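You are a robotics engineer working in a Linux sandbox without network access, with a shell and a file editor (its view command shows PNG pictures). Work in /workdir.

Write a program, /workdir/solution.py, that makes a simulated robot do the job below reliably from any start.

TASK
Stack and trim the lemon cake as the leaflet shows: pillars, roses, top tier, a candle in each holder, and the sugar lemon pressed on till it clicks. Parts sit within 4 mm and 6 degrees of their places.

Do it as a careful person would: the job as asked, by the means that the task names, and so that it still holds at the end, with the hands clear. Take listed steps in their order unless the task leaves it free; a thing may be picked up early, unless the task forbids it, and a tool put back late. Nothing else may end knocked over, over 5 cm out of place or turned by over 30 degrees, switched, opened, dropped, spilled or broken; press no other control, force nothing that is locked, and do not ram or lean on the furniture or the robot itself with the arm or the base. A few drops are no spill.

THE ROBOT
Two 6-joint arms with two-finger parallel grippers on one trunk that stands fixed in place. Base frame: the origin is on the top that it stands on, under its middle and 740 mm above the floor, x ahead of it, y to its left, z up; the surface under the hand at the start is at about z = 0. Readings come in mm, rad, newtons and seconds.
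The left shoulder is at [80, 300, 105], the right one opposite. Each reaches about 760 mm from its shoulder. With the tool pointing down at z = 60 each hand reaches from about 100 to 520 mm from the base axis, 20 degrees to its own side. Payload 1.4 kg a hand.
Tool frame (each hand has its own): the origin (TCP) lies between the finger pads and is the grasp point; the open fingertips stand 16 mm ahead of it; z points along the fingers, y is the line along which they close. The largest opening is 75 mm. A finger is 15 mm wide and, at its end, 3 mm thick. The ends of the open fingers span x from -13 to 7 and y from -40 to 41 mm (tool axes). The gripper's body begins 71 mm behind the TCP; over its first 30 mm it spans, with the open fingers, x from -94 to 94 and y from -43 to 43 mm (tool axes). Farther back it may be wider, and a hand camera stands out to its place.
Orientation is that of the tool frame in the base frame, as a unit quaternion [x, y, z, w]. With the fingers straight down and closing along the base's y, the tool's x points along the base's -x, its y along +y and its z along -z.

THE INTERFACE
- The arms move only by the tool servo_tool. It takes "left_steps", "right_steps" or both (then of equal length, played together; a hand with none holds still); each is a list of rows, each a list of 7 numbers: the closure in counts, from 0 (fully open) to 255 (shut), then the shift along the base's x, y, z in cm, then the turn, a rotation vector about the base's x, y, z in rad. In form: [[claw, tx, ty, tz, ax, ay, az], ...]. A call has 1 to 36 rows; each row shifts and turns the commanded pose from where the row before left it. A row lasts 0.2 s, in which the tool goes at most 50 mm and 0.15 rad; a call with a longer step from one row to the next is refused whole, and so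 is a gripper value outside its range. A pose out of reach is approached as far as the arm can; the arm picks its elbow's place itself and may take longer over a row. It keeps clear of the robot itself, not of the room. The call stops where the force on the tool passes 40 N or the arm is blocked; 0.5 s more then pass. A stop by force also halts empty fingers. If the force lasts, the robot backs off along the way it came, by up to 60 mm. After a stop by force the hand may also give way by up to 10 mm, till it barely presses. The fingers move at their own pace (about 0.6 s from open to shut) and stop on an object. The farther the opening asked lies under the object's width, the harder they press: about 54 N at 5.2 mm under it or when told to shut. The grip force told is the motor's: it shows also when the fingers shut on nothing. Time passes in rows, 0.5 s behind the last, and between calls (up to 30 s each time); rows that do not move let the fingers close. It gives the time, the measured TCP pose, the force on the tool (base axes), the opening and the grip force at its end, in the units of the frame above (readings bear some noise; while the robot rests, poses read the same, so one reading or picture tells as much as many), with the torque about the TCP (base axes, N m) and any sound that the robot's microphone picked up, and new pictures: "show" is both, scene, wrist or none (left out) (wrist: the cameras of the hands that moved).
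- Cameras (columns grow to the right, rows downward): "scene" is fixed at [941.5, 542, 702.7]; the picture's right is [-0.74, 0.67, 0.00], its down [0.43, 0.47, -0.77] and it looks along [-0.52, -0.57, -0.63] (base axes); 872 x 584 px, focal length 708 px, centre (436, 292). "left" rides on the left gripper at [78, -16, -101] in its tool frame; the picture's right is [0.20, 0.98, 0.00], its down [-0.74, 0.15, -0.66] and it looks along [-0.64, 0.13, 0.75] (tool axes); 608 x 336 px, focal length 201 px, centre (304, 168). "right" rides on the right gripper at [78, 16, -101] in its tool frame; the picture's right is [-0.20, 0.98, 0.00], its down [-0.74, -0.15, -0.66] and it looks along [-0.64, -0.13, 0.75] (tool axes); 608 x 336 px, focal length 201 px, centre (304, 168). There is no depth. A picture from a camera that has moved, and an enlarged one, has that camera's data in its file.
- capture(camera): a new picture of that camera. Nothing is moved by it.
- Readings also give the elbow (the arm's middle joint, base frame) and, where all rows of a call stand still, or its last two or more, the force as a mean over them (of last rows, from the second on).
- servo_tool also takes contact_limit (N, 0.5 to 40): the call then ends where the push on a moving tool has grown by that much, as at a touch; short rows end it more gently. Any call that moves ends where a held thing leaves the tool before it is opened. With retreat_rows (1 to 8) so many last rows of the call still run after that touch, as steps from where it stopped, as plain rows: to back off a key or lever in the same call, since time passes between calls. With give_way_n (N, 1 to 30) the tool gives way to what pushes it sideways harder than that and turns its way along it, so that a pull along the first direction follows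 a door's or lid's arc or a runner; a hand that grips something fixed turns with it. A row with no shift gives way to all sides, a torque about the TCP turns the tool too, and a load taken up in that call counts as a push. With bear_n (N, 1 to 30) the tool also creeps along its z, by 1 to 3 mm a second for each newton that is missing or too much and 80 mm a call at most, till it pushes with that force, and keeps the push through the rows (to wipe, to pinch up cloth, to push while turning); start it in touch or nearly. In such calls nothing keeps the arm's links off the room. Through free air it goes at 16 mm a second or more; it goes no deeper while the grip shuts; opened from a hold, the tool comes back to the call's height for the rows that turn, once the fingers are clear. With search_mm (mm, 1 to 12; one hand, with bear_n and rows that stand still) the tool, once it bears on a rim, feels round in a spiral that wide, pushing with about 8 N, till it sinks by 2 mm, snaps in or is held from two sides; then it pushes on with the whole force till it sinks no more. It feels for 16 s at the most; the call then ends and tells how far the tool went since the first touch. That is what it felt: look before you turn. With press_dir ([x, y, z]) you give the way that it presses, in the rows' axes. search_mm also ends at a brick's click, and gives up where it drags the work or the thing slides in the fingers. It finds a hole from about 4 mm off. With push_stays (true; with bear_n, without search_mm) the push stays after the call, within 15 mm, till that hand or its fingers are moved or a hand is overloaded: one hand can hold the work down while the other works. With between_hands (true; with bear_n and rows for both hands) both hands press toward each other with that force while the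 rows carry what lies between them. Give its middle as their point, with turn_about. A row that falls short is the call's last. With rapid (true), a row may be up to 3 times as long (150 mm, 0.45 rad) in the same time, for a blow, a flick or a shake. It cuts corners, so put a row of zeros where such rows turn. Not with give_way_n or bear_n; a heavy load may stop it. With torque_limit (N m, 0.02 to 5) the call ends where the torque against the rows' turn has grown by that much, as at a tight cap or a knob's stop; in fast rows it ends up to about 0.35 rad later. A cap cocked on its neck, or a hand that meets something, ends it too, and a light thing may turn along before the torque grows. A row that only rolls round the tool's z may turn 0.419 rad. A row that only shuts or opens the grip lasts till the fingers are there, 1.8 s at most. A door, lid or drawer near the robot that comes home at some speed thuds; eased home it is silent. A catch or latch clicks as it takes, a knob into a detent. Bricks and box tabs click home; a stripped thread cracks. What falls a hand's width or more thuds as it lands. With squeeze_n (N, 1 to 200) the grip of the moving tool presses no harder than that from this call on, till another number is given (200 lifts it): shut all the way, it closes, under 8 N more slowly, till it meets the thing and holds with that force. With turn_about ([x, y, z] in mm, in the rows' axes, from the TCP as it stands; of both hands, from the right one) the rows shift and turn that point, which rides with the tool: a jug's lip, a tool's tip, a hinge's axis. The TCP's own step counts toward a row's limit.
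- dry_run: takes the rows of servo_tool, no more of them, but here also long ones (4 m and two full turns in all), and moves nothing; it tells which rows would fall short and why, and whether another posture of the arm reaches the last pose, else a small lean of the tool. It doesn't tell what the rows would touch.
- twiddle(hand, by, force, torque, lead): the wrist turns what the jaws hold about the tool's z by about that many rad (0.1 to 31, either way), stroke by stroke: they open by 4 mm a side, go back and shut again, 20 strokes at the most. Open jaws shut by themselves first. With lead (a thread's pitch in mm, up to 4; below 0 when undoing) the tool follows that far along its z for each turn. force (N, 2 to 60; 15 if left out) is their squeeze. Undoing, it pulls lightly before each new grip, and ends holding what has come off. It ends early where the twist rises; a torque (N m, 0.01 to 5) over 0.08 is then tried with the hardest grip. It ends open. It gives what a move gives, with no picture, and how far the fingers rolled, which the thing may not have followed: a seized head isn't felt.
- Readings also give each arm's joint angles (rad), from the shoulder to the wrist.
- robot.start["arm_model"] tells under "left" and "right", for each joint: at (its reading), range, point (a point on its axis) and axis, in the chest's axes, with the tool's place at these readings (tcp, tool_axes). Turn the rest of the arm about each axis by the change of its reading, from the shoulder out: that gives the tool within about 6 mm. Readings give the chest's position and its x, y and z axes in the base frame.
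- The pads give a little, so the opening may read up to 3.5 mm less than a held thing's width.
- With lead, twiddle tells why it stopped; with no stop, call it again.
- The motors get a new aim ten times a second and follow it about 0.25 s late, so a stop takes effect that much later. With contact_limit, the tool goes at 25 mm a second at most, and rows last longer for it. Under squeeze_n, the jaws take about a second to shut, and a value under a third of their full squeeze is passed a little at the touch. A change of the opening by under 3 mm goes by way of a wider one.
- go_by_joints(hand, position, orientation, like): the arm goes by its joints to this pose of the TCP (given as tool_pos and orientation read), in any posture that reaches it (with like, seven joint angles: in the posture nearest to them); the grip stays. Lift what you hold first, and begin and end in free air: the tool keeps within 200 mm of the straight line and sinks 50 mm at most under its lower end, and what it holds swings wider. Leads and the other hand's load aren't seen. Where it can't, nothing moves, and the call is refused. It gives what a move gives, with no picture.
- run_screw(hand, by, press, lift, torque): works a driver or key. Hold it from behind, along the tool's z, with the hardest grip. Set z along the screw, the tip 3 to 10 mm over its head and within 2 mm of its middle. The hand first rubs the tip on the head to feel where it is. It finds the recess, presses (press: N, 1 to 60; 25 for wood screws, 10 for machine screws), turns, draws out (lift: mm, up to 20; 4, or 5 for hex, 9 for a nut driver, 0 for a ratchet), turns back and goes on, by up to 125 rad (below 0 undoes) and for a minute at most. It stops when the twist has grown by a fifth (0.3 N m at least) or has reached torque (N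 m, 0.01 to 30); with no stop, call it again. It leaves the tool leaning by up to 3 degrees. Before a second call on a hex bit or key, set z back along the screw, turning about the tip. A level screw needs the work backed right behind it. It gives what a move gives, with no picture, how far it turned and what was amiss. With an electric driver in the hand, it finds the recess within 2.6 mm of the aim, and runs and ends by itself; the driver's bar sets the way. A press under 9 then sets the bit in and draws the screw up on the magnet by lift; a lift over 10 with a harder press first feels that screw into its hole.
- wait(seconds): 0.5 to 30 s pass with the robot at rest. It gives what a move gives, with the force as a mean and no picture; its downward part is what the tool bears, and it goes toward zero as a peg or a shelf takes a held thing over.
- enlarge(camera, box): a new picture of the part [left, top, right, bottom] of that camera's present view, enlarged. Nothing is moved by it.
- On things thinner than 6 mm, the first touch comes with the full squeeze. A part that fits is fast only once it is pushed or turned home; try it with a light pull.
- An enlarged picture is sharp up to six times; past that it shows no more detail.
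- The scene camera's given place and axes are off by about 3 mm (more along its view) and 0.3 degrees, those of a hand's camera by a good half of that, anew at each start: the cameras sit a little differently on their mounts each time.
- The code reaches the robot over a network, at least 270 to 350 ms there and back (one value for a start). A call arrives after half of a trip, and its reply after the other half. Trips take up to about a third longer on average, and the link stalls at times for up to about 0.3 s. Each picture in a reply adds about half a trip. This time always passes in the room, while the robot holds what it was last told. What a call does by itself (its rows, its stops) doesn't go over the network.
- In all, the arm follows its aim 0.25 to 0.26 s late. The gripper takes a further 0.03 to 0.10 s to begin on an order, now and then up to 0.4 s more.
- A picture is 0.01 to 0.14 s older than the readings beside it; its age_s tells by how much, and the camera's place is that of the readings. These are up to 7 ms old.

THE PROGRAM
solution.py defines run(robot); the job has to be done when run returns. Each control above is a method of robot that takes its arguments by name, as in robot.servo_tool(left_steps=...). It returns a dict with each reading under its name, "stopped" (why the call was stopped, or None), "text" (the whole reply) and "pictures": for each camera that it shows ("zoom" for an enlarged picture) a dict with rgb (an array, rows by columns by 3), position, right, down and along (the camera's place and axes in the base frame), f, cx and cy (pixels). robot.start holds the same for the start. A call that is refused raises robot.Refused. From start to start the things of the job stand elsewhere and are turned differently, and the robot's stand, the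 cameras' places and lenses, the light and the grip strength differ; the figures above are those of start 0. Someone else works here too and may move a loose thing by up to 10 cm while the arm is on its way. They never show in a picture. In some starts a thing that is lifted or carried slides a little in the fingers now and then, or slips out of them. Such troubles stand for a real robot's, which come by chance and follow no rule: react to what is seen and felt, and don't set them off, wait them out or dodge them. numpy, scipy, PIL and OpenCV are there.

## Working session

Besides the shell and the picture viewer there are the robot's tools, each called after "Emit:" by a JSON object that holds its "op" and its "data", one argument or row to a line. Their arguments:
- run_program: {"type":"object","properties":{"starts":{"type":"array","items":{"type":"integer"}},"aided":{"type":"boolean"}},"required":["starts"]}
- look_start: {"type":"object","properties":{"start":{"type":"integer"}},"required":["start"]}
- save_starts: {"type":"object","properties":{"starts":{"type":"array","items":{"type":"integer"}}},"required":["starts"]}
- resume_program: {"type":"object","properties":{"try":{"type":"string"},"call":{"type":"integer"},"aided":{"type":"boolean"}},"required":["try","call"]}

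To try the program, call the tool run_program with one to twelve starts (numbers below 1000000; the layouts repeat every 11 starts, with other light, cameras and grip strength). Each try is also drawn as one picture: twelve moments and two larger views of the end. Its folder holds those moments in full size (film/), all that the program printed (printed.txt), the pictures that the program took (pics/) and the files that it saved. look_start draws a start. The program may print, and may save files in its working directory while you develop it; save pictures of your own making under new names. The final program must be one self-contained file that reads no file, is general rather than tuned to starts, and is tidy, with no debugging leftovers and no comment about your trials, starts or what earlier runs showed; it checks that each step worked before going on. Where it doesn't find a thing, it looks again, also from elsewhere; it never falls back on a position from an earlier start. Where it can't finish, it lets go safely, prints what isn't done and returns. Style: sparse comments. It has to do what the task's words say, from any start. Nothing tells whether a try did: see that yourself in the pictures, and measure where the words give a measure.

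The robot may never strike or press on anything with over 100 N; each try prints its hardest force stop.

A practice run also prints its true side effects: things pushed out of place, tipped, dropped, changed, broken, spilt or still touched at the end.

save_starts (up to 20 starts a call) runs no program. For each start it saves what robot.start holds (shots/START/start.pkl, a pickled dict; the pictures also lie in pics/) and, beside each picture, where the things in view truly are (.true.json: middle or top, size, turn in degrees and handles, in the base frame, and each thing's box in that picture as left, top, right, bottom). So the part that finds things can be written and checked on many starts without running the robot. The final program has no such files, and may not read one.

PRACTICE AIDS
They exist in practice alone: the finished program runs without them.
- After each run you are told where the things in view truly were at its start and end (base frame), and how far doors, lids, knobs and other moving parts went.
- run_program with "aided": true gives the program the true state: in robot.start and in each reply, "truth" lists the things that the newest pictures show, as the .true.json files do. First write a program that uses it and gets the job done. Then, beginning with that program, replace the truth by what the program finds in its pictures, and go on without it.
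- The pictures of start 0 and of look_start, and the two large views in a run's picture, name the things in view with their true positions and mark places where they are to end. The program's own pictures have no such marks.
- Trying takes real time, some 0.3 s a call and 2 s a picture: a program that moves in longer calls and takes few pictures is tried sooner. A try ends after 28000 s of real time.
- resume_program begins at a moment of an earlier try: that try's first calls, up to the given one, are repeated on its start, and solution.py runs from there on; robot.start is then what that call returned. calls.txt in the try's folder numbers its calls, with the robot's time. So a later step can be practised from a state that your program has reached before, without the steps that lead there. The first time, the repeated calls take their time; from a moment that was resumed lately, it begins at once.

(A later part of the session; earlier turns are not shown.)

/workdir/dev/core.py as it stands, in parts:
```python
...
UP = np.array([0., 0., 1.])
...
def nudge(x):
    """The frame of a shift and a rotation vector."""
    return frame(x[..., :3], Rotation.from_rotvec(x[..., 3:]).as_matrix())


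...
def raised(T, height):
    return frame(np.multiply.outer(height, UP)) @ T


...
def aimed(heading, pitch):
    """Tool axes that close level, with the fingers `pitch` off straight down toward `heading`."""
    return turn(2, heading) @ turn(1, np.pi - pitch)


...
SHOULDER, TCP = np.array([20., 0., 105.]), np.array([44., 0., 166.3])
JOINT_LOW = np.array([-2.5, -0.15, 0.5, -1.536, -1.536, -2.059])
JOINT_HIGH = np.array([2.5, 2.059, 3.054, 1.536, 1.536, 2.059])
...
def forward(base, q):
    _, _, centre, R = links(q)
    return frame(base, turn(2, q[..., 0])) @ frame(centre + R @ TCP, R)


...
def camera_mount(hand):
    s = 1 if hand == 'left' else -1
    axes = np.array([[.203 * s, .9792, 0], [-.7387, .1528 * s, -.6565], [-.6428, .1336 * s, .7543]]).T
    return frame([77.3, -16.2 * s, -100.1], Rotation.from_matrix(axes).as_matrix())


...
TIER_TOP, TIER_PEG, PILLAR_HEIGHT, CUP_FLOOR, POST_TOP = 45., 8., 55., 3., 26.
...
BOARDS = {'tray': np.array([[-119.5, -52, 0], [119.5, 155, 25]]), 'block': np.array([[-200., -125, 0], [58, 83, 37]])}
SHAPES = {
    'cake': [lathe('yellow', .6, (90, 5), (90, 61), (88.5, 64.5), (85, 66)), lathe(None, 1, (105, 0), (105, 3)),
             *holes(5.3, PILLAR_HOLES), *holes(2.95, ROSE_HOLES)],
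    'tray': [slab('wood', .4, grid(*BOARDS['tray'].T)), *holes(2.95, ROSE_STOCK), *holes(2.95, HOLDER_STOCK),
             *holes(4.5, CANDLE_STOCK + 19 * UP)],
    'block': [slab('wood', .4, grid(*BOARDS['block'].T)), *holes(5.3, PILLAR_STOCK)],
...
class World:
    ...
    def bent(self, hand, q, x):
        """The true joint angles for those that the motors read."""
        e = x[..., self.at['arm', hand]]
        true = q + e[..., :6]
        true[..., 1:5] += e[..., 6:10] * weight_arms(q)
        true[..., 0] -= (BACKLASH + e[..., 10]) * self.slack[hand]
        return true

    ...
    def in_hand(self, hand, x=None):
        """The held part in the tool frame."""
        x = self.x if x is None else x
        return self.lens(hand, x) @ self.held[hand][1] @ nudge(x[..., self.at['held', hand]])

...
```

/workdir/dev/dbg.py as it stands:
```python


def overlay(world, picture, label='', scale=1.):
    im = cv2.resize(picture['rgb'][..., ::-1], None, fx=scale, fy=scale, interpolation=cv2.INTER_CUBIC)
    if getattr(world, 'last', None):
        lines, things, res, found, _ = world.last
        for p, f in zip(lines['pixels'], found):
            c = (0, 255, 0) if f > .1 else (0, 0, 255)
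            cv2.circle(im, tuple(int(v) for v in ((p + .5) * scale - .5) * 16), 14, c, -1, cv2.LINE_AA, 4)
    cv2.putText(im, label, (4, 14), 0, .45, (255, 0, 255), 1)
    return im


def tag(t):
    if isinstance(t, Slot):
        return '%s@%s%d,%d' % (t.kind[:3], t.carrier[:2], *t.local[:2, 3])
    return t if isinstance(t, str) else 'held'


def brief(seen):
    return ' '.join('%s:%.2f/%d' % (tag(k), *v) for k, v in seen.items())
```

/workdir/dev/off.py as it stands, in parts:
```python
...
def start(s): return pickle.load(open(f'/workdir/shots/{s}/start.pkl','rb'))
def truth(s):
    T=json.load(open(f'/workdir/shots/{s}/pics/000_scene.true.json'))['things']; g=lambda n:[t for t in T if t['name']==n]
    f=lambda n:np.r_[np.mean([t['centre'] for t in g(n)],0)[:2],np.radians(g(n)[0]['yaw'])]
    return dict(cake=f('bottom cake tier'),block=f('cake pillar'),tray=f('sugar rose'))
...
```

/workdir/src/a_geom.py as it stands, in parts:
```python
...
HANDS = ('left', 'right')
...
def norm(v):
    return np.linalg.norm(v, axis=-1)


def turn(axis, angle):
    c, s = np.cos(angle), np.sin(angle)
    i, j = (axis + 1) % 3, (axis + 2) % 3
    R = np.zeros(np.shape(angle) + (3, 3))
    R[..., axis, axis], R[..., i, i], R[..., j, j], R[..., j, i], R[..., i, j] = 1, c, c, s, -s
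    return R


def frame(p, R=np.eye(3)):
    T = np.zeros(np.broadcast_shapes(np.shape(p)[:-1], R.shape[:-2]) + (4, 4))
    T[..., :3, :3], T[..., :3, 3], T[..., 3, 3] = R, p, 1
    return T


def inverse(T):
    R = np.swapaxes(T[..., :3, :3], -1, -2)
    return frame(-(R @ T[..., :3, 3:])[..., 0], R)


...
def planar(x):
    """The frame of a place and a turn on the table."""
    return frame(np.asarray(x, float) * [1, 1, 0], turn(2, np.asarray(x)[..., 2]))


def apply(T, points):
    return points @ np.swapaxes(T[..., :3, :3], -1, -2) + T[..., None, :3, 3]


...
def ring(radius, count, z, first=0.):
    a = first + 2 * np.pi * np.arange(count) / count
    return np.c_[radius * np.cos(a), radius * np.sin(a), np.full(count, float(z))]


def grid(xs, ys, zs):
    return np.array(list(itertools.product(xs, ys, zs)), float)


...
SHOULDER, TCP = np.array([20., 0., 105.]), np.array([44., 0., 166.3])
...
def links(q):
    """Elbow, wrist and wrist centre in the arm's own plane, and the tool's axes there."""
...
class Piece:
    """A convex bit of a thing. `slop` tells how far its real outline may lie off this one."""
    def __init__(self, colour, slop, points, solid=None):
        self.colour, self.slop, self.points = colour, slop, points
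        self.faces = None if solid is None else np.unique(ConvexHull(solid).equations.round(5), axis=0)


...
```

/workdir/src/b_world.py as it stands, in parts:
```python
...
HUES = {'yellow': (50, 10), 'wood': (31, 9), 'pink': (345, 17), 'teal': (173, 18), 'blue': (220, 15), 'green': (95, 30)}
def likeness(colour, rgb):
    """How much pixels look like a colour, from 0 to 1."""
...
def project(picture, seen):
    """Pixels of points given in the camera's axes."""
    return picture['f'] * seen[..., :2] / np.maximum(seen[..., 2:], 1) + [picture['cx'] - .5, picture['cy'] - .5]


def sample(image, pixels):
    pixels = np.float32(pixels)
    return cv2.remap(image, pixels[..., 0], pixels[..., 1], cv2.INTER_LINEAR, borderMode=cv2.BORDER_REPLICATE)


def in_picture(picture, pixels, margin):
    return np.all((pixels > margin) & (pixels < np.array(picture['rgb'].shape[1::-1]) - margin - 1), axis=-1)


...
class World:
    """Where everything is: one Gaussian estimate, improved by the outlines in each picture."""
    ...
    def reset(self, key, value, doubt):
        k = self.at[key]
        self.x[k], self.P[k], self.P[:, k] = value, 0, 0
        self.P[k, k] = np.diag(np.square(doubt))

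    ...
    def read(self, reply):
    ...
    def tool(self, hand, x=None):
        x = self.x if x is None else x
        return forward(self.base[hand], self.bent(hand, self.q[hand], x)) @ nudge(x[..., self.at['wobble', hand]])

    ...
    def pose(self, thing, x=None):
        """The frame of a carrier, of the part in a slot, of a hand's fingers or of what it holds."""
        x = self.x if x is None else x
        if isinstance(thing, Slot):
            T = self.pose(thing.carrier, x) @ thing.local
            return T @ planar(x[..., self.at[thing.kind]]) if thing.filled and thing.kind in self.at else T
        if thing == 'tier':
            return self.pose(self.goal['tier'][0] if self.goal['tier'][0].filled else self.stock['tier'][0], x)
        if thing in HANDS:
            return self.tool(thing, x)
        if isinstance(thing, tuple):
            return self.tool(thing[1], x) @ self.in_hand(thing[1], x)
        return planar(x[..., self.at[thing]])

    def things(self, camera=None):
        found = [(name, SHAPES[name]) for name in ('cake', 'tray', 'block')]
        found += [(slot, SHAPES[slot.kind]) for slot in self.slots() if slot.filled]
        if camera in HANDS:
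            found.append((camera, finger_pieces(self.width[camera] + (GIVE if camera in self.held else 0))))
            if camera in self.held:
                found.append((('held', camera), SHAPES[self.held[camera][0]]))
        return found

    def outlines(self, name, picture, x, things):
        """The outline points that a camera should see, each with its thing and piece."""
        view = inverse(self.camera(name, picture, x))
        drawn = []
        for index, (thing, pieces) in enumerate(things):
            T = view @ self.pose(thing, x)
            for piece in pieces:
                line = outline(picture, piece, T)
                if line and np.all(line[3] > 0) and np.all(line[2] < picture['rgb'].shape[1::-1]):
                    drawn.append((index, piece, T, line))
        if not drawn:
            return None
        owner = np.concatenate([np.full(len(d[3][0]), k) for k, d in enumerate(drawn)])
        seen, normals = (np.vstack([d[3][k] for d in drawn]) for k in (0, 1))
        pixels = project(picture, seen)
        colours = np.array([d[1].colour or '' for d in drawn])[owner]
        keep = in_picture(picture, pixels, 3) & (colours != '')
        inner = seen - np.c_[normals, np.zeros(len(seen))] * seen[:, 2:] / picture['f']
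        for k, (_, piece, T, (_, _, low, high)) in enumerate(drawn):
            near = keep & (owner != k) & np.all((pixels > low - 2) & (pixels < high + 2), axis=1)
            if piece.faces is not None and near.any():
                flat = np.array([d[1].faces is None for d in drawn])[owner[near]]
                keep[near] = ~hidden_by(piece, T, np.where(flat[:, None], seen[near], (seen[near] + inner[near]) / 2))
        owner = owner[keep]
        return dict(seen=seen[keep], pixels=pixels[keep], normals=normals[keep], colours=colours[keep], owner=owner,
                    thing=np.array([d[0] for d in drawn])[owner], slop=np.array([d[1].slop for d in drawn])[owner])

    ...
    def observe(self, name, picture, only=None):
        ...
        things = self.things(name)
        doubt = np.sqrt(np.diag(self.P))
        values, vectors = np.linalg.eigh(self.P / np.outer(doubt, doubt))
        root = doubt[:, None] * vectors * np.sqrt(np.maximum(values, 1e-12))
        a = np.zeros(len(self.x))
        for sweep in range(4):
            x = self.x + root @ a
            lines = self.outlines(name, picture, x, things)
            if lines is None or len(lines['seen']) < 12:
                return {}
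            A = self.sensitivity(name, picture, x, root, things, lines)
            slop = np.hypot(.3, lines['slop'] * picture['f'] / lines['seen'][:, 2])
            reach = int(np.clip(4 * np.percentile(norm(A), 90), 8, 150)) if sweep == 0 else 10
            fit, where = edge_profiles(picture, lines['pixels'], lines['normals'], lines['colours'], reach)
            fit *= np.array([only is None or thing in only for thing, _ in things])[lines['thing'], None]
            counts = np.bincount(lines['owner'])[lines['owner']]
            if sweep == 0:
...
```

```bash
cd /workdir; cat > src/c_survey.py <<'E'


# ---------------------------------------------------------------- finding things

LEAFLET_SIZE = 420., 297.
LEAFLET_DRAWINGS = [(96, 38, 34, 34), (-103, 37, 26, 33), (-52, 114, 23, 23), (-152, 102, 25, 10), (47, 113, 19, 23),
                    (149, 206, 22, 31), (49, 205, 31, 24), (-51, 206, 28, 24), (-150, 215, 39, 31)]
LEAFLET_AXES = frame([0, 0, 0], np.array([[0, 1, 0], [-.503, 0, .864], [.864, 0, .503]]).T)


def colour_maps(picture):
    rgb = cv2.GaussianBlur(picture['rgb'], (0, 0), .7)
    maps = {colour: likeness(colour, rgb) for colour in (*HUES, 'white')}
    around = cv2.morphologyEx(rgb[..., 0], cv2.MORPH_CLOSE, np.ones((41, 41), np.uint8))
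    maps['dark'] = np.clip(3 * (.85 - rgb[..., 0] / (around + 1.)), 0, 1)
    return {colour: np.float32(m) for colour, m in maps.items()}


def find_leaflet(world, picture, guess=None):
    """The leaflet's place and turn from the pattern of its yellow drawings, and how well that fits."""
    points = grid(np.arange(-204, 205, 8), np.arange(8, 290, 8), [0])
    pattern = sum(norm((points[:, :2] - (u, v)) / (a, b)) < 1 for u, v, a, b in LEAFLET_DRAWINGS).astype(float)
    pattern = (pattern - pattern.mean()) / norm(pattern - pattern.mean())
    rgb = np.float32(picture['rgb'])
    yellow = np.clip(((rgb[..., 0] + rgb[..., 1]) / 2 - rgb[..., 2]) / (rgb.max(-1) + 20) - .2, 0, .3)
    yellow = cv2.GaussianBlur(yellow * np.float32(likeness('yellow', rgb)), (0, 0), 1.5)
    view = inverse(world.camera('scene', picture))
    best = np.array([270., 0, 0]) if guess is None else guess
    for size, count in ((12, 11), (4, 3), (1.3, 3)):
        steps = np.arange(-count, count + 1) * size
        places = best + grid(steps, steps, steps[abs(steps) <= 5 * size] / 130)
        seen = sample(yellow, project(picture, apply(view @ planar(places) @ LEAFLET_AXES, points)))
        seen -= seen.mean(1, keepdims=True)
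        scores = seen @ pattern / (norm(seen) + 1e-6)
        best = places[scores.argmax()]
    return best, scores.max()


def sweep_place(world, name, picture, key, span, step, turns):
    """Tries a thing on a grid of places and turns around its estimate; keeps the one whose colours fit best."""
    things = world.things(name)
    own = np.array([world.belongs(thing, key) for thing, _ in things])
    alone = [things[k] for k in np.flatnonzero(own)]
    maps, camera = colour_maps(picture), world.camera(name, picture)
    steps = np.arange(-int(span / step), int(span / step) + 1) * step
    shifts = grid(steps, steps, [0])
    parent = world.pose(key)[:3, :3] @ turn(2, -world.x[world.at[key]][2])
    moves = (shifts @ parent.T @ camera[:3, :3]).astype(np.float32)
    best = -1, None
    for angle in turns:
        x = world.x.copy()
        x[world.at[key]] += 0, 0, angle
        lines = world.outlines(name, picture, x, alone, clip=False)
        if lines is None:
            continue
        counts = np.bincount(lines['owner'])[lines['owner']]
        chosen = np.argsort(world.rng.exponential(size=len(counts)) * counts ** .3)[:200 if len(shifts) > 900 else 500]
        seen, size = lines['seen'][chosen], lines['size'][chosen, None]
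        out = np.c_[lines['normals'][chosen], np.zeros(len(seen))]
        inner, outer = (project(picture, np.float32(seen + out * depth) + moves[:, None])
                        for depth in (-np.minimum(.8 * step, .7 * size), .8 * step))
        scores = np.zeros(len(shifts))
        for colour in set(lines['colours'][chosen]):
            cols = lines['colours'][chosen] == colour
            hit = sample(maps[colour], inner[:, cols]) * (1 - .8 * sample(maps[colour], outer[:, cols]))
            scores += (hit * in_picture(picture, inner[:, cols], 1)).sum(1) / len(seen)
        if scores.max() > best[0]:
            best = scores.max(), x[world.at[key]] + shifts[scores.argmax()]
    if best[1] is not None:
        world.x[world.at[key]] = best[1]
    return best[0]


def zoom_box(picture, pixels, most):
    """The smallest box of the picture's shape around some pixels, enlarged `most` times at most."""
    size = np.array(picture['rgb'].shape[1::-1], float)
    low, high = np.clip([pixels.min(0), pixels.max(0)], 0, size)
    half = size / 2 * np.clip(((high - low) / size).max(), 1 / most, 1)
    middle = np.clip((low + high) / 2, half, size - half)
    return [int(round(v)) for v in (*(middle - half), *(middle + half))]
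E
python - <<'E'
s=open('/workdir/src/b_world.py').read()
s=s.replace('''        if thing in HANDS:
            return self.tool(thing, x)
''','''        if thing in HANDS:
            return self.tool(thing, x)
        if thing == 'room':
            return frame(np.zeros(x.shape[:-1] + (3,)))
        if thing == 'lemon':
            return self.pose(self.stock['lemon'][0], x)
''')
s=s.replace('''    def things(self, camera=None):
''','''    def belongs(self, thing, key):
        """Whether a thing is, or stands on, the one called `key`."""
        if isinstance(thing, Slot):
            holder = self.goal['tier'][0] if self.goal['tier'][0].filled else self.stock['tier'][0]
            return thing.kind == key or thing.carrier == key or (thing.carrier == 'tier' and holder.carrier == key)
        return thing == key

    def arm_pieces(self, hand):
        """Rough hulls of an arm, for what it hides."""
        q = self.q[hand]
        joints = apply(frame(self.base[hand], turn(2, q[0])), np.array([SHOULDER, *links(q)[:3]]))
        ball = np.vstack([ring(45, 6, 22), ring(45, 6, -22), [(0, 0, 50), (0, 0, -50)]])
        hulls = [np.vstack([a + ball, b + ball]) for a, b in zip(joints, joints[1:])]
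        fingers = np.vstack([grid((-8, 8), (-45, 45), [18]), grid((-98, 12), (-60, 60), (-60, -170))])
        hulls += [apply(self.tool(hand), points) for points in (fingers, grid((0, 105), (-35, 35), (-95, -130)))]
        return [Piece(None, 1, points, points) for points in hulls]

    def things(self, camera=None):
''')
s=s.replace('''        if camera in HANDS:
            found.append((camera,''','''        if camera == 'scene':
            found.append(('room', self.arm_pieces('left') + self.arm_pieces('right')))
        if camera in HANDS:
            found.append((camera,''')
s=s.replace("def outlines(self, name, picture, x, things):","def outlines(self, name, picture, x, things, clip=True):")
s=s.replace("if line and np.all(line[3] > 0) and np.all(line[2] < picture['rgb'].shape[1::-1]):","if line and (not clip or np.all(line[3] > 0) and np.all(line[2] < picture['rgb'].shape[1::-1])):")
s=s.replace("keep = in_picture(picture, pixels, 3) & (colours != '')","keep = in_picture(picture, pixels, 3 if clip else -300) & (colours != '')")
s=s.replace('''        owner = owner[keep]
        return dict(seen=seen[keep], pixels=pixels[keep], normals=normals[keep], colours=colours[keep], owner=owner,
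                    thing=np.array([d[0] for d in drawn])[owner], slop=np.array([d[1].slop for d in drawn])[owner])''','''        if keep.sum() < 12:
            return None
        owner = owner[keep]
        thing, slop, size = np.array([(d[0], d[1].slop, d[1].size) for d in drawn])[owner].T
        return dict(seen=seen[keep], pixels=pixels[keep], normals=normals[keep], colours=colours[keep], owner=owner,
                    thing=thing.astype(int), slop=slop, size=size)''')
s=s.replace("if lines is None or len(lines['seen']) < 12:","if lines is None:")
open('/workdir/src/b_world.py','w').write(s)
s=open('/workdir/src/a_geom.py').read()
s=s.replace("""        self.colour, self.slop, self.points = colour, slop, points
""","""        self.colour, self.slop, self.points = colour, slop, points
        self.size = np.ptp(points[:, 0]) / 2
""")
open('/workdir/src/a_geom.py','w').write(s)
E
cat src/[a-z]_*.py > dev/core.py
cat > dev/t.py <<'E'
from off import *
for s in range(0,20,2):
    S=start(s); W=World(S); c=S['pictures']['scene']; T=truth(s); t=time.time(); o=''
    for key,mid,turns in (('cake',[450,0,np.pi/2],[0]),('tray',[480,320,np.pi/2],np.radians(np.arange(-40,41,10))),('block',[420,-260,np.pi/2],np.radians(np.arange(-40,41,10)))):
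        W.reset(key,mid,[4,4,.03]); a=sweep_place(W,'scene',c,key,260,10,turns); b=sweep_place(W,'scene',c,key,15,3,np.radians(np.arange(-90,90,4) if key=='cake' else np.arange(-10,11,2)))
        o+=f' {key} {a:.2f} {b:.2f} {(W.x[W.at[key]]-T[key])*[1,1,57]}'
    t1=time.time()-t; L=find_leaflet(W,c); print(s,o,L[0]*[1,1,57],round(L[1],2),round(t1,1),round(time.time()-t,1))
E
python dev/t.py
```

```text
0  cake 0.40 0.62 [ 6.   -3.    1.99] tray 0.61 0.65 [ 3.83 -0.17  0.99] block 0.69 0.58 [ 5.75 -4.75  0.99] [264.7 -36.    0. ] 0.73 5.1 6.9
2  cake 0.51 0.72 [ 3.   -4.    0.99] tray 0.69 0.65 [ 2.67 -7.    0.  ] block 0.58 0.57 [ 3.   -5.   -0.99] [246.    22.7    0.61] 0.7 4.9 6.2
4  cake 0.39 0.81 [ 0.    4.   -0.99] tray 0.64 0.56 [ 1.5   3.5  -0.99] block 0.48 0.45 [-2.5   0.    0.99] [264.6   10.7    3.51] 0.73 4.4 5.8
6  cake 0.49 0.65 [-6.    1.   -1.99] tray 0.64 0.61 [-1.33  1.67  0.  ] block 0.65 0.53 [-7.    0.   -0.99] [272.6  -34.7   -4.69] 0.75 4.1 5.7
8  cake 0.26 0.54 [ 7.   -5.    0.99] tray 0.68 0.61 [ 5.  -3.5  0. ] block 0.50 0.46 [ 7.  -2.5  0. ] [292.7    6.7    6.45] 0.65 4.5 5.9
10  cake 0.50 0.47 [-1.   -3.    1.99] tray 0.56 0.56 [ 3.   -3.17 -0.  ] block 0.73 0.57 [ 0.   -4.75  0.  ] [255.3 -17.4   0. ] 0.61 3.8 5.1
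12  cake 0.44 0.51 [5.   3.   0.99] tray 0.79 0.64 [ 6.33  3.   -0.99] block 0.70 0.59 [6.  5.5 0. ] [294.   -24.    -7.59] 0.74 3.8 5.1
14  cake 0.32 0.60 [ 8.   10.    0.99] tray 0.74 0.70 [8.33 8.17 0.  ] block 0.66 0.54 [5.75 9.75 0.  ] [258.   -16.     4.08] 0.72 3.6 5.1
16  cake 0.34 0.77 [2.   6.   0.99] tray 0.67 0.61 [2.   5.5  0.99] block 0.52 0.53 [0. 8. 0.] [283.3    8.     5.83] 0.76 4.2 5.7
18  cake 0.39 0.68 [ 6.    2.   -0.99] tray 0.69 0.65 [ 7.    0.   -0.99] block 0.57 0.60 [ 5.75  3.5  -0.99] [295.3   26.7    2.32] 0.65 4.2 5.5
```

```bash
cd /workdir; python - <<'E'
s=open('/workdir/src/c_survey.py').read()
s=s.replace("""        chosen = np.argsort(world.rng.exponential(size=len(counts)) * counts ** .3)[:200 if len(shifts) > 900 else 500]
""","""        chosen = np.argsort(world.rng.exponential(size=len(counts)) * counts ** .3)
        chosen = chosen[lines['size'][chosen] > .7 * step][:200 if len(shifts) > 900 else 500]
""")
open('/workdir/src/c_survey.py','w').write(s)
E
cat > src/d_plan.py <<'E'


# ---------------------------------------------------------------- planning

class Kind:
    """How a kind of part is handled: grasped `height` above its seat, `depth` ahead of the TCP."""

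    def __init__(self, width, height, depth, peg, squeeze):
        self.width, self.height, self.depth, self.peg, self.squeeze = width, height, depth, peg, squeeze

    def grip(self, pitch):
        """The part in the tool frame."""
        axes = aimed(0 * pitch, pitch)
        return inverse(frame(self.height * UP - self.depth * axes[..., 2], axes))


KINDS = {'pillar': Kind(21, 42, 4, 30, 30), 'rose': Kind(23.5, 12, 8, 18, 25), 'holder': Kind(16, 11.5, 9, 18, 25),
         'candle': Kind(8, 48, 6, 19, 25), 'tier': Kind(14, TIER_TOP + 17, 6, TIER_PEG, 200),
         'lemon': Kind(30, 20, 4, 11, 40)}
PITCHES = np.radians(np.arange(-50, 81, 5))
HEADINGS = np.radians(np.arange(0, 360, 5))
PICK_GAP, DROP_GAP = 9, 6


def hand_points(hand, width, fine=True):
    """Points on the fingers, and on the gripper's body and camera, in the tool frame."""
    fingers = []
    for z in np.r_[np.arange(16, -30, -4 if fine else -15), np.arange(-30, -67, -7 if fine else -18)]:
        back, thick = np.interp(z, [-60, -40, 16], [-92, -56, -6]), np.interp(z, [-56, -10, 16], [23, 7.5, 3])
        xs = np.linspace(back, 7, int((7 - back) / ((5 if z > -30 else 12) if fine else 25)) + 2)
        ys = np.linspace(0, thick, int(thick / 6) + 2) + width / 2
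        fingers += [grid(xs, np.outer([-1, 1], ys[[0, -1]]).ravel(), [z]), grid([7], np.outer([-1, 1], ys[1:-1]).ravel(), [z])]
    cube = apply(camera_mount(hand), grid((-13, 0, 13), (-13, 0, 13), (-26, -13, 1)))
    body = [grid((-94, -45, 8), np.linspace(-45, 45, 11 if fine else 5), (-68, -88)), cube if fine else cube[::2],
            np.linspace([-15, 0, -104], cube.mean(0) + [0, 0, 6], 14 if fine else 6), ring(38, 8, -135) - [44, 0, 0]]
    return np.vstack([f.reshape(-1, 3) for f in fingers]), np.vstack(body)


def part_points(kind):
    drums = [p.drum for p in SHAPES[kind] if hasattr(p, 'drum')]
    return np.vstack([ring(r, 16 if r > 30 else 4, z) for r, low, high in drums for z in (low, high)])


class Planner:
    """Chooses grasps and ways that keep the arms clear of everything on the table."""

    def __init__(self, world):
        self.world = world

    def obstacles(self, without=None):
        """Upright drums (x, y, radius, top, broad) and boards, leaving out what the fingers are to grasp."""
        world, drums = self.world, []
        for thing, pieces in world.things():
            x, y, z = world.pose(thing)[:3, 3]
            sizes = [p.drum for p in pieces if hasattr(p, 'drum') and (thing is not without or p.drum[0] > 30)]
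            drums += [(x, y, r, z + top, r > 30) for r, _, top in sizes
                      if not any(R >= r and T >= top and (R, T) != (r, top) for R, _, T in sizes)]
        boards = [(inverse(world.pose(name)), box) for name, box in BOARDS.items()]
        beyond = BOARDS['block'][0, 0] - 60
        boards.append((boards[1][0], np.array([[beyond - 300, -300, 0], [beyond, 300, 90]])))
        return np.array(drums, np.float32), boards

    @staticmethod
    def room(points, obstacles, allowance=0.):
        """The least distance of each set of points from the things; `allowance` is added over broad tops."""
        drums, boards = obstacles
        points = np.float32(points)
        x, y, z = np.moveaxis(points, -1, 0).copy()
        least = z.min(-1)
        low, high = np.array([x.min(), y.min(), z.min()]) - 40, np.array([x.max(), y.max()]) + 40

        def gap(aside, above):
            return (np.hypot(np.maximum(aside, 0), np.maximum(above, 0)) + np.minimum(np.maximum(aside, above), 0)).min(-1)
        for cx, cy, radius, top, broad in drums:
            if top > low[2] and low[0] - radius < cx < high[0] + radius and low[1] - radius < cy < high[1] + radius:
                least = np.minimum(least, gap(np.hypot(x - cx, y - cy) - radius, z - top) + allowance * broad)
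        for T, box in boards:
            if box[1, 2] > low[2]:
                u, v = (abs(T[k, 0] * x + T[k, 1] * y + T[k, 3] - box[:, k].mean()) - np.ptp(box[:, k]) / 2 for k in (0, 1))
                least = np.minimum(least, gap(np.maximum(u, v), z - box[1, 2]) + allowance)
        return least

    def leaflet_room(self, hand, q, points):
        """The least distance of the arm, and of some points, from the leaflet."""
        elbow, wrist, centre, _ = links(q)
        t = np.linspace(0, 1, 14)[:, None]
        bones = [SHOULDER + t * (elbow - SHOULDER)[..., None, :], elbow[..., None, :] + t[::2] * (wrist - elbow)[..., None, :],
                 np.stack([wrist, centre], -2)]
        radii = np.r_[np.interp(t[:, 0], [0, .75, 1], [27, 27, 40]), np.full(7, 35), 45, 45, np.zeros(points.shape[-2])]
        arm = apply(frame(self.world.base[hand], turn(2, q[..., 0])), np.concatenate(bones, -2))
        local = apply(inverse(planar(self.world.leaflet) @ LEAFLET_AXES), np.concatenate([arm, points], -2))
        half = np.array([*LEAFLET_SIZE, 0]) / 2
        return (norm(np.maximum(abs(local - half * [0, 1, 0]) - half, 0)) - radii).min(-1)

    @staticmethod
    def joint_cost(q):
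        margin = np.minimum(q - JOINT_LOW, JOINT_HIGH - q)
        return np.where(margin.min(-1) < .02, np.inf, (np.maximum(0, 1 - margin / .2) ** 2).sum(-1) * 4)

    def stations(self, hand, slot, grips, width, obstacles):
        """The cost of working at a slot, for each grip and heading."""
        world, kind = self.world, KINDS[slot.kind]
        tools = world.pose(slot) @ frame([0, 0, 0], turn(2, HEADINGS)) @ inverse(grips)[:, None]
        tools = raised(tools.reshape(-1, 1, 4, 4), np.array([0, .5, 1]) * (kind.peg + 6))
        q = world.joints(hand, tools)
        cost = self.joint_cost(q).max(1) + .3 * (q[:, 0, 4:] ** 2).sum(1)
        ok = np.isfinite(cost)
        if ok.any():
            fingers, body = (apply(tools[ok], p) for p in hand_points(hand, width))
            clear = np.minimum(self.room(fingers, obstacles, 7), self.room(body, obstacles) - 3).min(1)
            leaflet = self.leaflet_room(hand, world.bent(hand, q[ok], world.x), body[..., ::3, :]).min(1)
            cost[ok] += np.where(clear < 0, np.inf, np.maximum(0, 9 - clear) ** 2 / 4)
            cost[ok] += np.maximum(0, 14 - leaflet) ** 2 / 25
        return cost.reshape(len(grips), -1)

    def table(self, hand, slot, gap):
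        kind = KINDS[slot.kind]
        cost = self.stations(hand, slot, kind.grip(PITCHES), kind.width + gap, self.obstacles(slot))
        degrees = np.degrees(PITCHES)[:, None]
        return cost + (np.maximum(0, degrees - 38) / 22) ** 2 + np.minimum(4, (np.maximum(0, 25 - degrees) / 12) ** 2)

    def leg(self, source, target, picks, drops):
        """The cheapest (cost, pitch, heading at the source) for one carry, from the tables of its two ends."""
        if source.kind == 'tier':
            twist = self.world.pose(source)[:3, :3].T @ self.world.pose(target)[:3, :3]
            quarter = len(HEADINGS) // 4
            drops = np.tile(drops.reshape(len(PITCHES), 4, quarter).min(1), 4)
        else:
            drops = drops.min(1, keepdims=True)
        total = picks + drops
        i, j = np.unravel_index(total.argmin(), total.shape)
        return total[i, j], PITCHES[i], HEADINGS[j]

    def route(self, sources, target, spare):
        """The first carry (hand, source, slot, pitch, heading) of the best way to fill `target`.

        Where no direct carry is good, the part is set down in a spare slot and grasped anew from there.
        """
        tables = {}

        def best(hand, source, slot):
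            for key in ((hand, source, PICK_GAP), (hand, slot, DROP_GAP)):
                if key not in tables:
                    tables[key] = self.table(*key)
            cost, pitch, heading = self.leg(source, slot, tables[hand, source, PICK_GAP], tables[hand, slot, DROP_GAP])
            return cost, hand, source, slot, pitch, heading

        def cheapest(starts, slot):
            return min((best(hand, source, slot) for hand in HANDS for source in starts), key=lambda leg: leg[0])
        choice = cheapest(sources, target)
        for via in spare:
            if choice[0] > 7:
                first = cheapest(sources, via)
                cost = first[0] + cheapest([via], target)[0] + 5
                if cost < choice[0]:
                    choice = (cost,) + first[1:]
        return choice

    def clearance(self, hand, q, width, obstacles, fine=False):
        """Distances from the things and from the leaflet, for motor readings q, with what the hand holds."""
        world = self.world
        true = world.bent(hand, q, world.x)
        tools = forward(world.base[hand], true) @ nudge(world.x[world.at['wobble', hand]])
        fingers, body = hand_points(hand, width, fine)
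        if hand in world.held:
            fingers = np.vstack([fingers, apply(world.in_hand(hand), part_points(world.held[hand][0]))])
        points = apply(tools, np.vstack([fingers, body]))
        return self.room(points, obstacles), self.leaflet_room(hand, true, points[..., ::4, :])

    def lookout(self, hand, low, width, obstacles):
        """Motor readings well clear above the tool frame `low`, with a free straight way down to it."""
        world = self.world
        ahead = low[:3, 1] @ turn(2, np.pi / 2)
        options = grid((25, 40, 55, 70, 85), (-15, 0, 20, 45), (-.2, 0, .2, .4))
        tilts = Rotation.from_rotvec(-options[:, 2:] * low[:3, 1]).as_matrix()
        q = world.joints(hand, frame(low[:3, 3] + options[:, :1] * UP - options[:, 1:2] * ahead, tilts @ low[:3, :3]))
        start = world.joints(hand, low)
        t = np.linspace(.1, 1, 8)
        clear, leaflet = self.clearance(hand, start + t[:, None] * (q - start)[:, None], width, obstacles, True)
        cost = (np.maximum(0, 6 + 6 * t - clear) ** 2).max(1) / 2 + np.maximum(0, 28 - clear[:, -1]) ** 2 / 60
        cost += (np.maximum(0, 14 - leaflet) ** 2).max(1) / 25 + self.joint_cost(q) + abs(options) @ [.01, .015, 2]
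        return q[cost.argmin()] if np.isfinite(cost.min()) else start

    def way(self, hand, goal, width):
        """Motor readings to pass through on the way to `goal`."""
        world, obstacles = self.world, self.obstacles()
        start = world.q[hand]
        t = np.linspace(0, 1, 28)
        blend = np.array([np.interp(t, [0, .3, .7, 1], row) for row in np.eye(4)]).T
        ends = self.clearance(hand, np.array([start, goal]), width, obstacles)
        wanted = [np.minimum(want, np.minimum(end[0] + 80 * t, end[1] + 80 * (1 - t)) - 1) for end, want in zip(ends, (25, 20))]
        mean = start + np.outer([.3, .7], goal - start)
        spread, count = np.tile([.15, .25, .25, .3, .2, .2], (2, 1)), 1
        for _ in range(7):
            vias = np.clip(mean + spread * world.rng.normal(size=(count, 2, 6)), JOINT_LOW + .05, JOINT_HIGH - .05)
            vias[0] = mean
            corners = np.concatenate([np.tile(start, (count, 1, 1)), vias, np.tile(goal, (count, 1, 1))], 1)
            found = self.clearance(hand, blend @ corners, width, obstacles)
            lack = np.maximum(0, np.maximum(wanted[0] - found[0], wanted[1] - found[1]))
            order = np.argsort(lack.max(1) + lack.mean(1) + 6 * norm(np.diff(corners, axis=1) * [1, 1, 1, .6, .4, .3]).sum(1))
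            if count == 1 and lack.max() < 3:
                break
            mean = vias[order[0]]
            if count > 1:
                spread = .3 * spread + .7 * np.sqrt(((vias[order[:8]] - mean) ** 2).mean(0))
            count = 60
        self.lack = lack[order[0]].max()
        return [*mean, goal]
E
sed -i '/twist = self.world.pose(source)/d' src/d_plan.py; cat src/[a-z]_*.py > dev/core.py
cat > dev/tplan.py <<'E'
from off import *
LEAF={0:(267,-34,.5),1:(289,-30,-7.2),2:(248,20,1),3:(260,-13,4),4:(266,10,3.5),5:(280,0,6),6:(272,-32,-4),7:(285,25,2),8:(290,0,8),9:(270,17,3.6),10:(256,-17,0)}
for s in map(int,sys.argv[1:]):
    W=World(start(s)); P=Planner(W); W.leaflet=np.array(LEAF[s])*[1,1,np.pi/180]; t=time.time(); o=f'{s}:'
    for k,v in truth(s).items(): W.reset(k,v,[1,1,.01])
    for kind in ('pillar','rose','tier','holder','candle','lemon'):
        o+=' | '+kind[0].upper(); goals=sorted(W.goal[kind],key=lambda g:-norm(W.pose(g)[:2,3]-W.base['right' if kind=='pillar' else 'left'][:2]*[1,.4]))
        for i,g in enumerate(goals):
            while not g.filled:
                src=[x for x in W.stock[kind]+goals[i+1:] if x.filled]; spare=[x for x in goals[i+1:] if not x.filled]
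                if len(src)>sum(x.filled for x in W.stock[kind]): src=[x for x in goals[i+1:] if x.filled]; spare=[]
                c,h,a,b,p,hd=P.route(src,g,spare); a.filled=False; b.filled=True
                o+=f' {h[0]}{np.degrees(p):.0f}'+(f'({c:.0f})' if c>4 else '')+('>' if b is not g else '')
    print(o,round(time.time()-t))
E
(python dev/tplan.py 0 1 2 3 4 5 > v/p1.txt &  python dev/tplan.py 6 7 8 9 10 > v/p2.txt; wait); cat v/p1.txt v/p2.txt
```

```text
0: | P r50(6)> l30 r65(6) r50(6)> l30 r50 | R l40(8) l35(8) l35 l25 l40 l30 | T r60 | H l45 l45 l35 l30 | C l50 l45 l40 l40 | L r65(16) 54
1: | P l55 r65(4) r60(9)> l30 r60 | R l35(8) l50(9) l25 l55 l30 l30 | T r75(9) | H l40 l35 l40 l30 | C l45 l40 l45 l35 | L r65(14) 54
2: | P l60(5) r45 r60(4) r45 | R l15 l20 l25 l25 l25(4) l30 | T r60 | H l25 l25 l25 l25 | C l30 l30 l30 l30 | L r60(7) 51
3: | P r55 r45 r60 r40 | R l40(8) l45(9) l30 l40(5) l30 l30 | T r50 | H l45 l40 l45 l35 | C l55 l45 l50 l40 | L r55(6) 54
4: | P r40 r25 r40 r25 | R l55(17)> r35(10) l35(21)> r70(15) l55(7)> r30 l35 l55 l35 | T r35 | H l45(7)> r45 l45(7)> r45 l45 l45 | C l60 l60 l50 l50 | L r55(6) 54
5: | P r45 r35 r40 r25 | R l35(20)> r60(15) l35(23)> r70(17) l35(6)> r40 l35 l55 l35 | T r40 | H l45(6)> r45 l45(6)> r35 l45 l50 | C l60 l60 l50 l50 | L r55(6) 52
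6: | P r55 r45 r50 r40 | R l50(25) l40(14) l45(7)> r35 l25 l45 l30 | T r45 | H l45 l55 l35 l35 | C l45 l50 l40 l40 | L r60(6) 60
7: | P r35 r30 r25 r25 | R l50(15)> r35(8) l50(15)> r45(9) l50(7)> r40 l55 l45(10)> r40 l45(5) | T r35 | H l55(10)> r45 l55(9)> r45 l55 l55(6) | C r60 l60(8)> r45 l60 l60 | L r55(6) 74
8: | P r40 r35 r30 r25 | R l35(15)> r45(11) l30(19)> l70(14) l35(6)> r40 l30 l45(7) l35 | T r35 | H l55 l40(6)> r45 l40 l45 | C r55 l55 l45 l45 | L r45(6) 62
9: | P r35 r45 r25 r35 | R l45(14)> r45(9) l45(6)> r35 l55(12) l45(6)> r35 l30 l45 | T r40 | H l50 l40(6)> r50 l40 l50 | C l55 l60 l45 l50 | L r55(6) 58
10: | P l55 l55 r50(6)> l25 r50 | R l20 l15 l25 l25 l30 l30 | T r60 | H l30 l30 l25 l30 | C l35 l35 l30 l30 | L r60(12) 42
```

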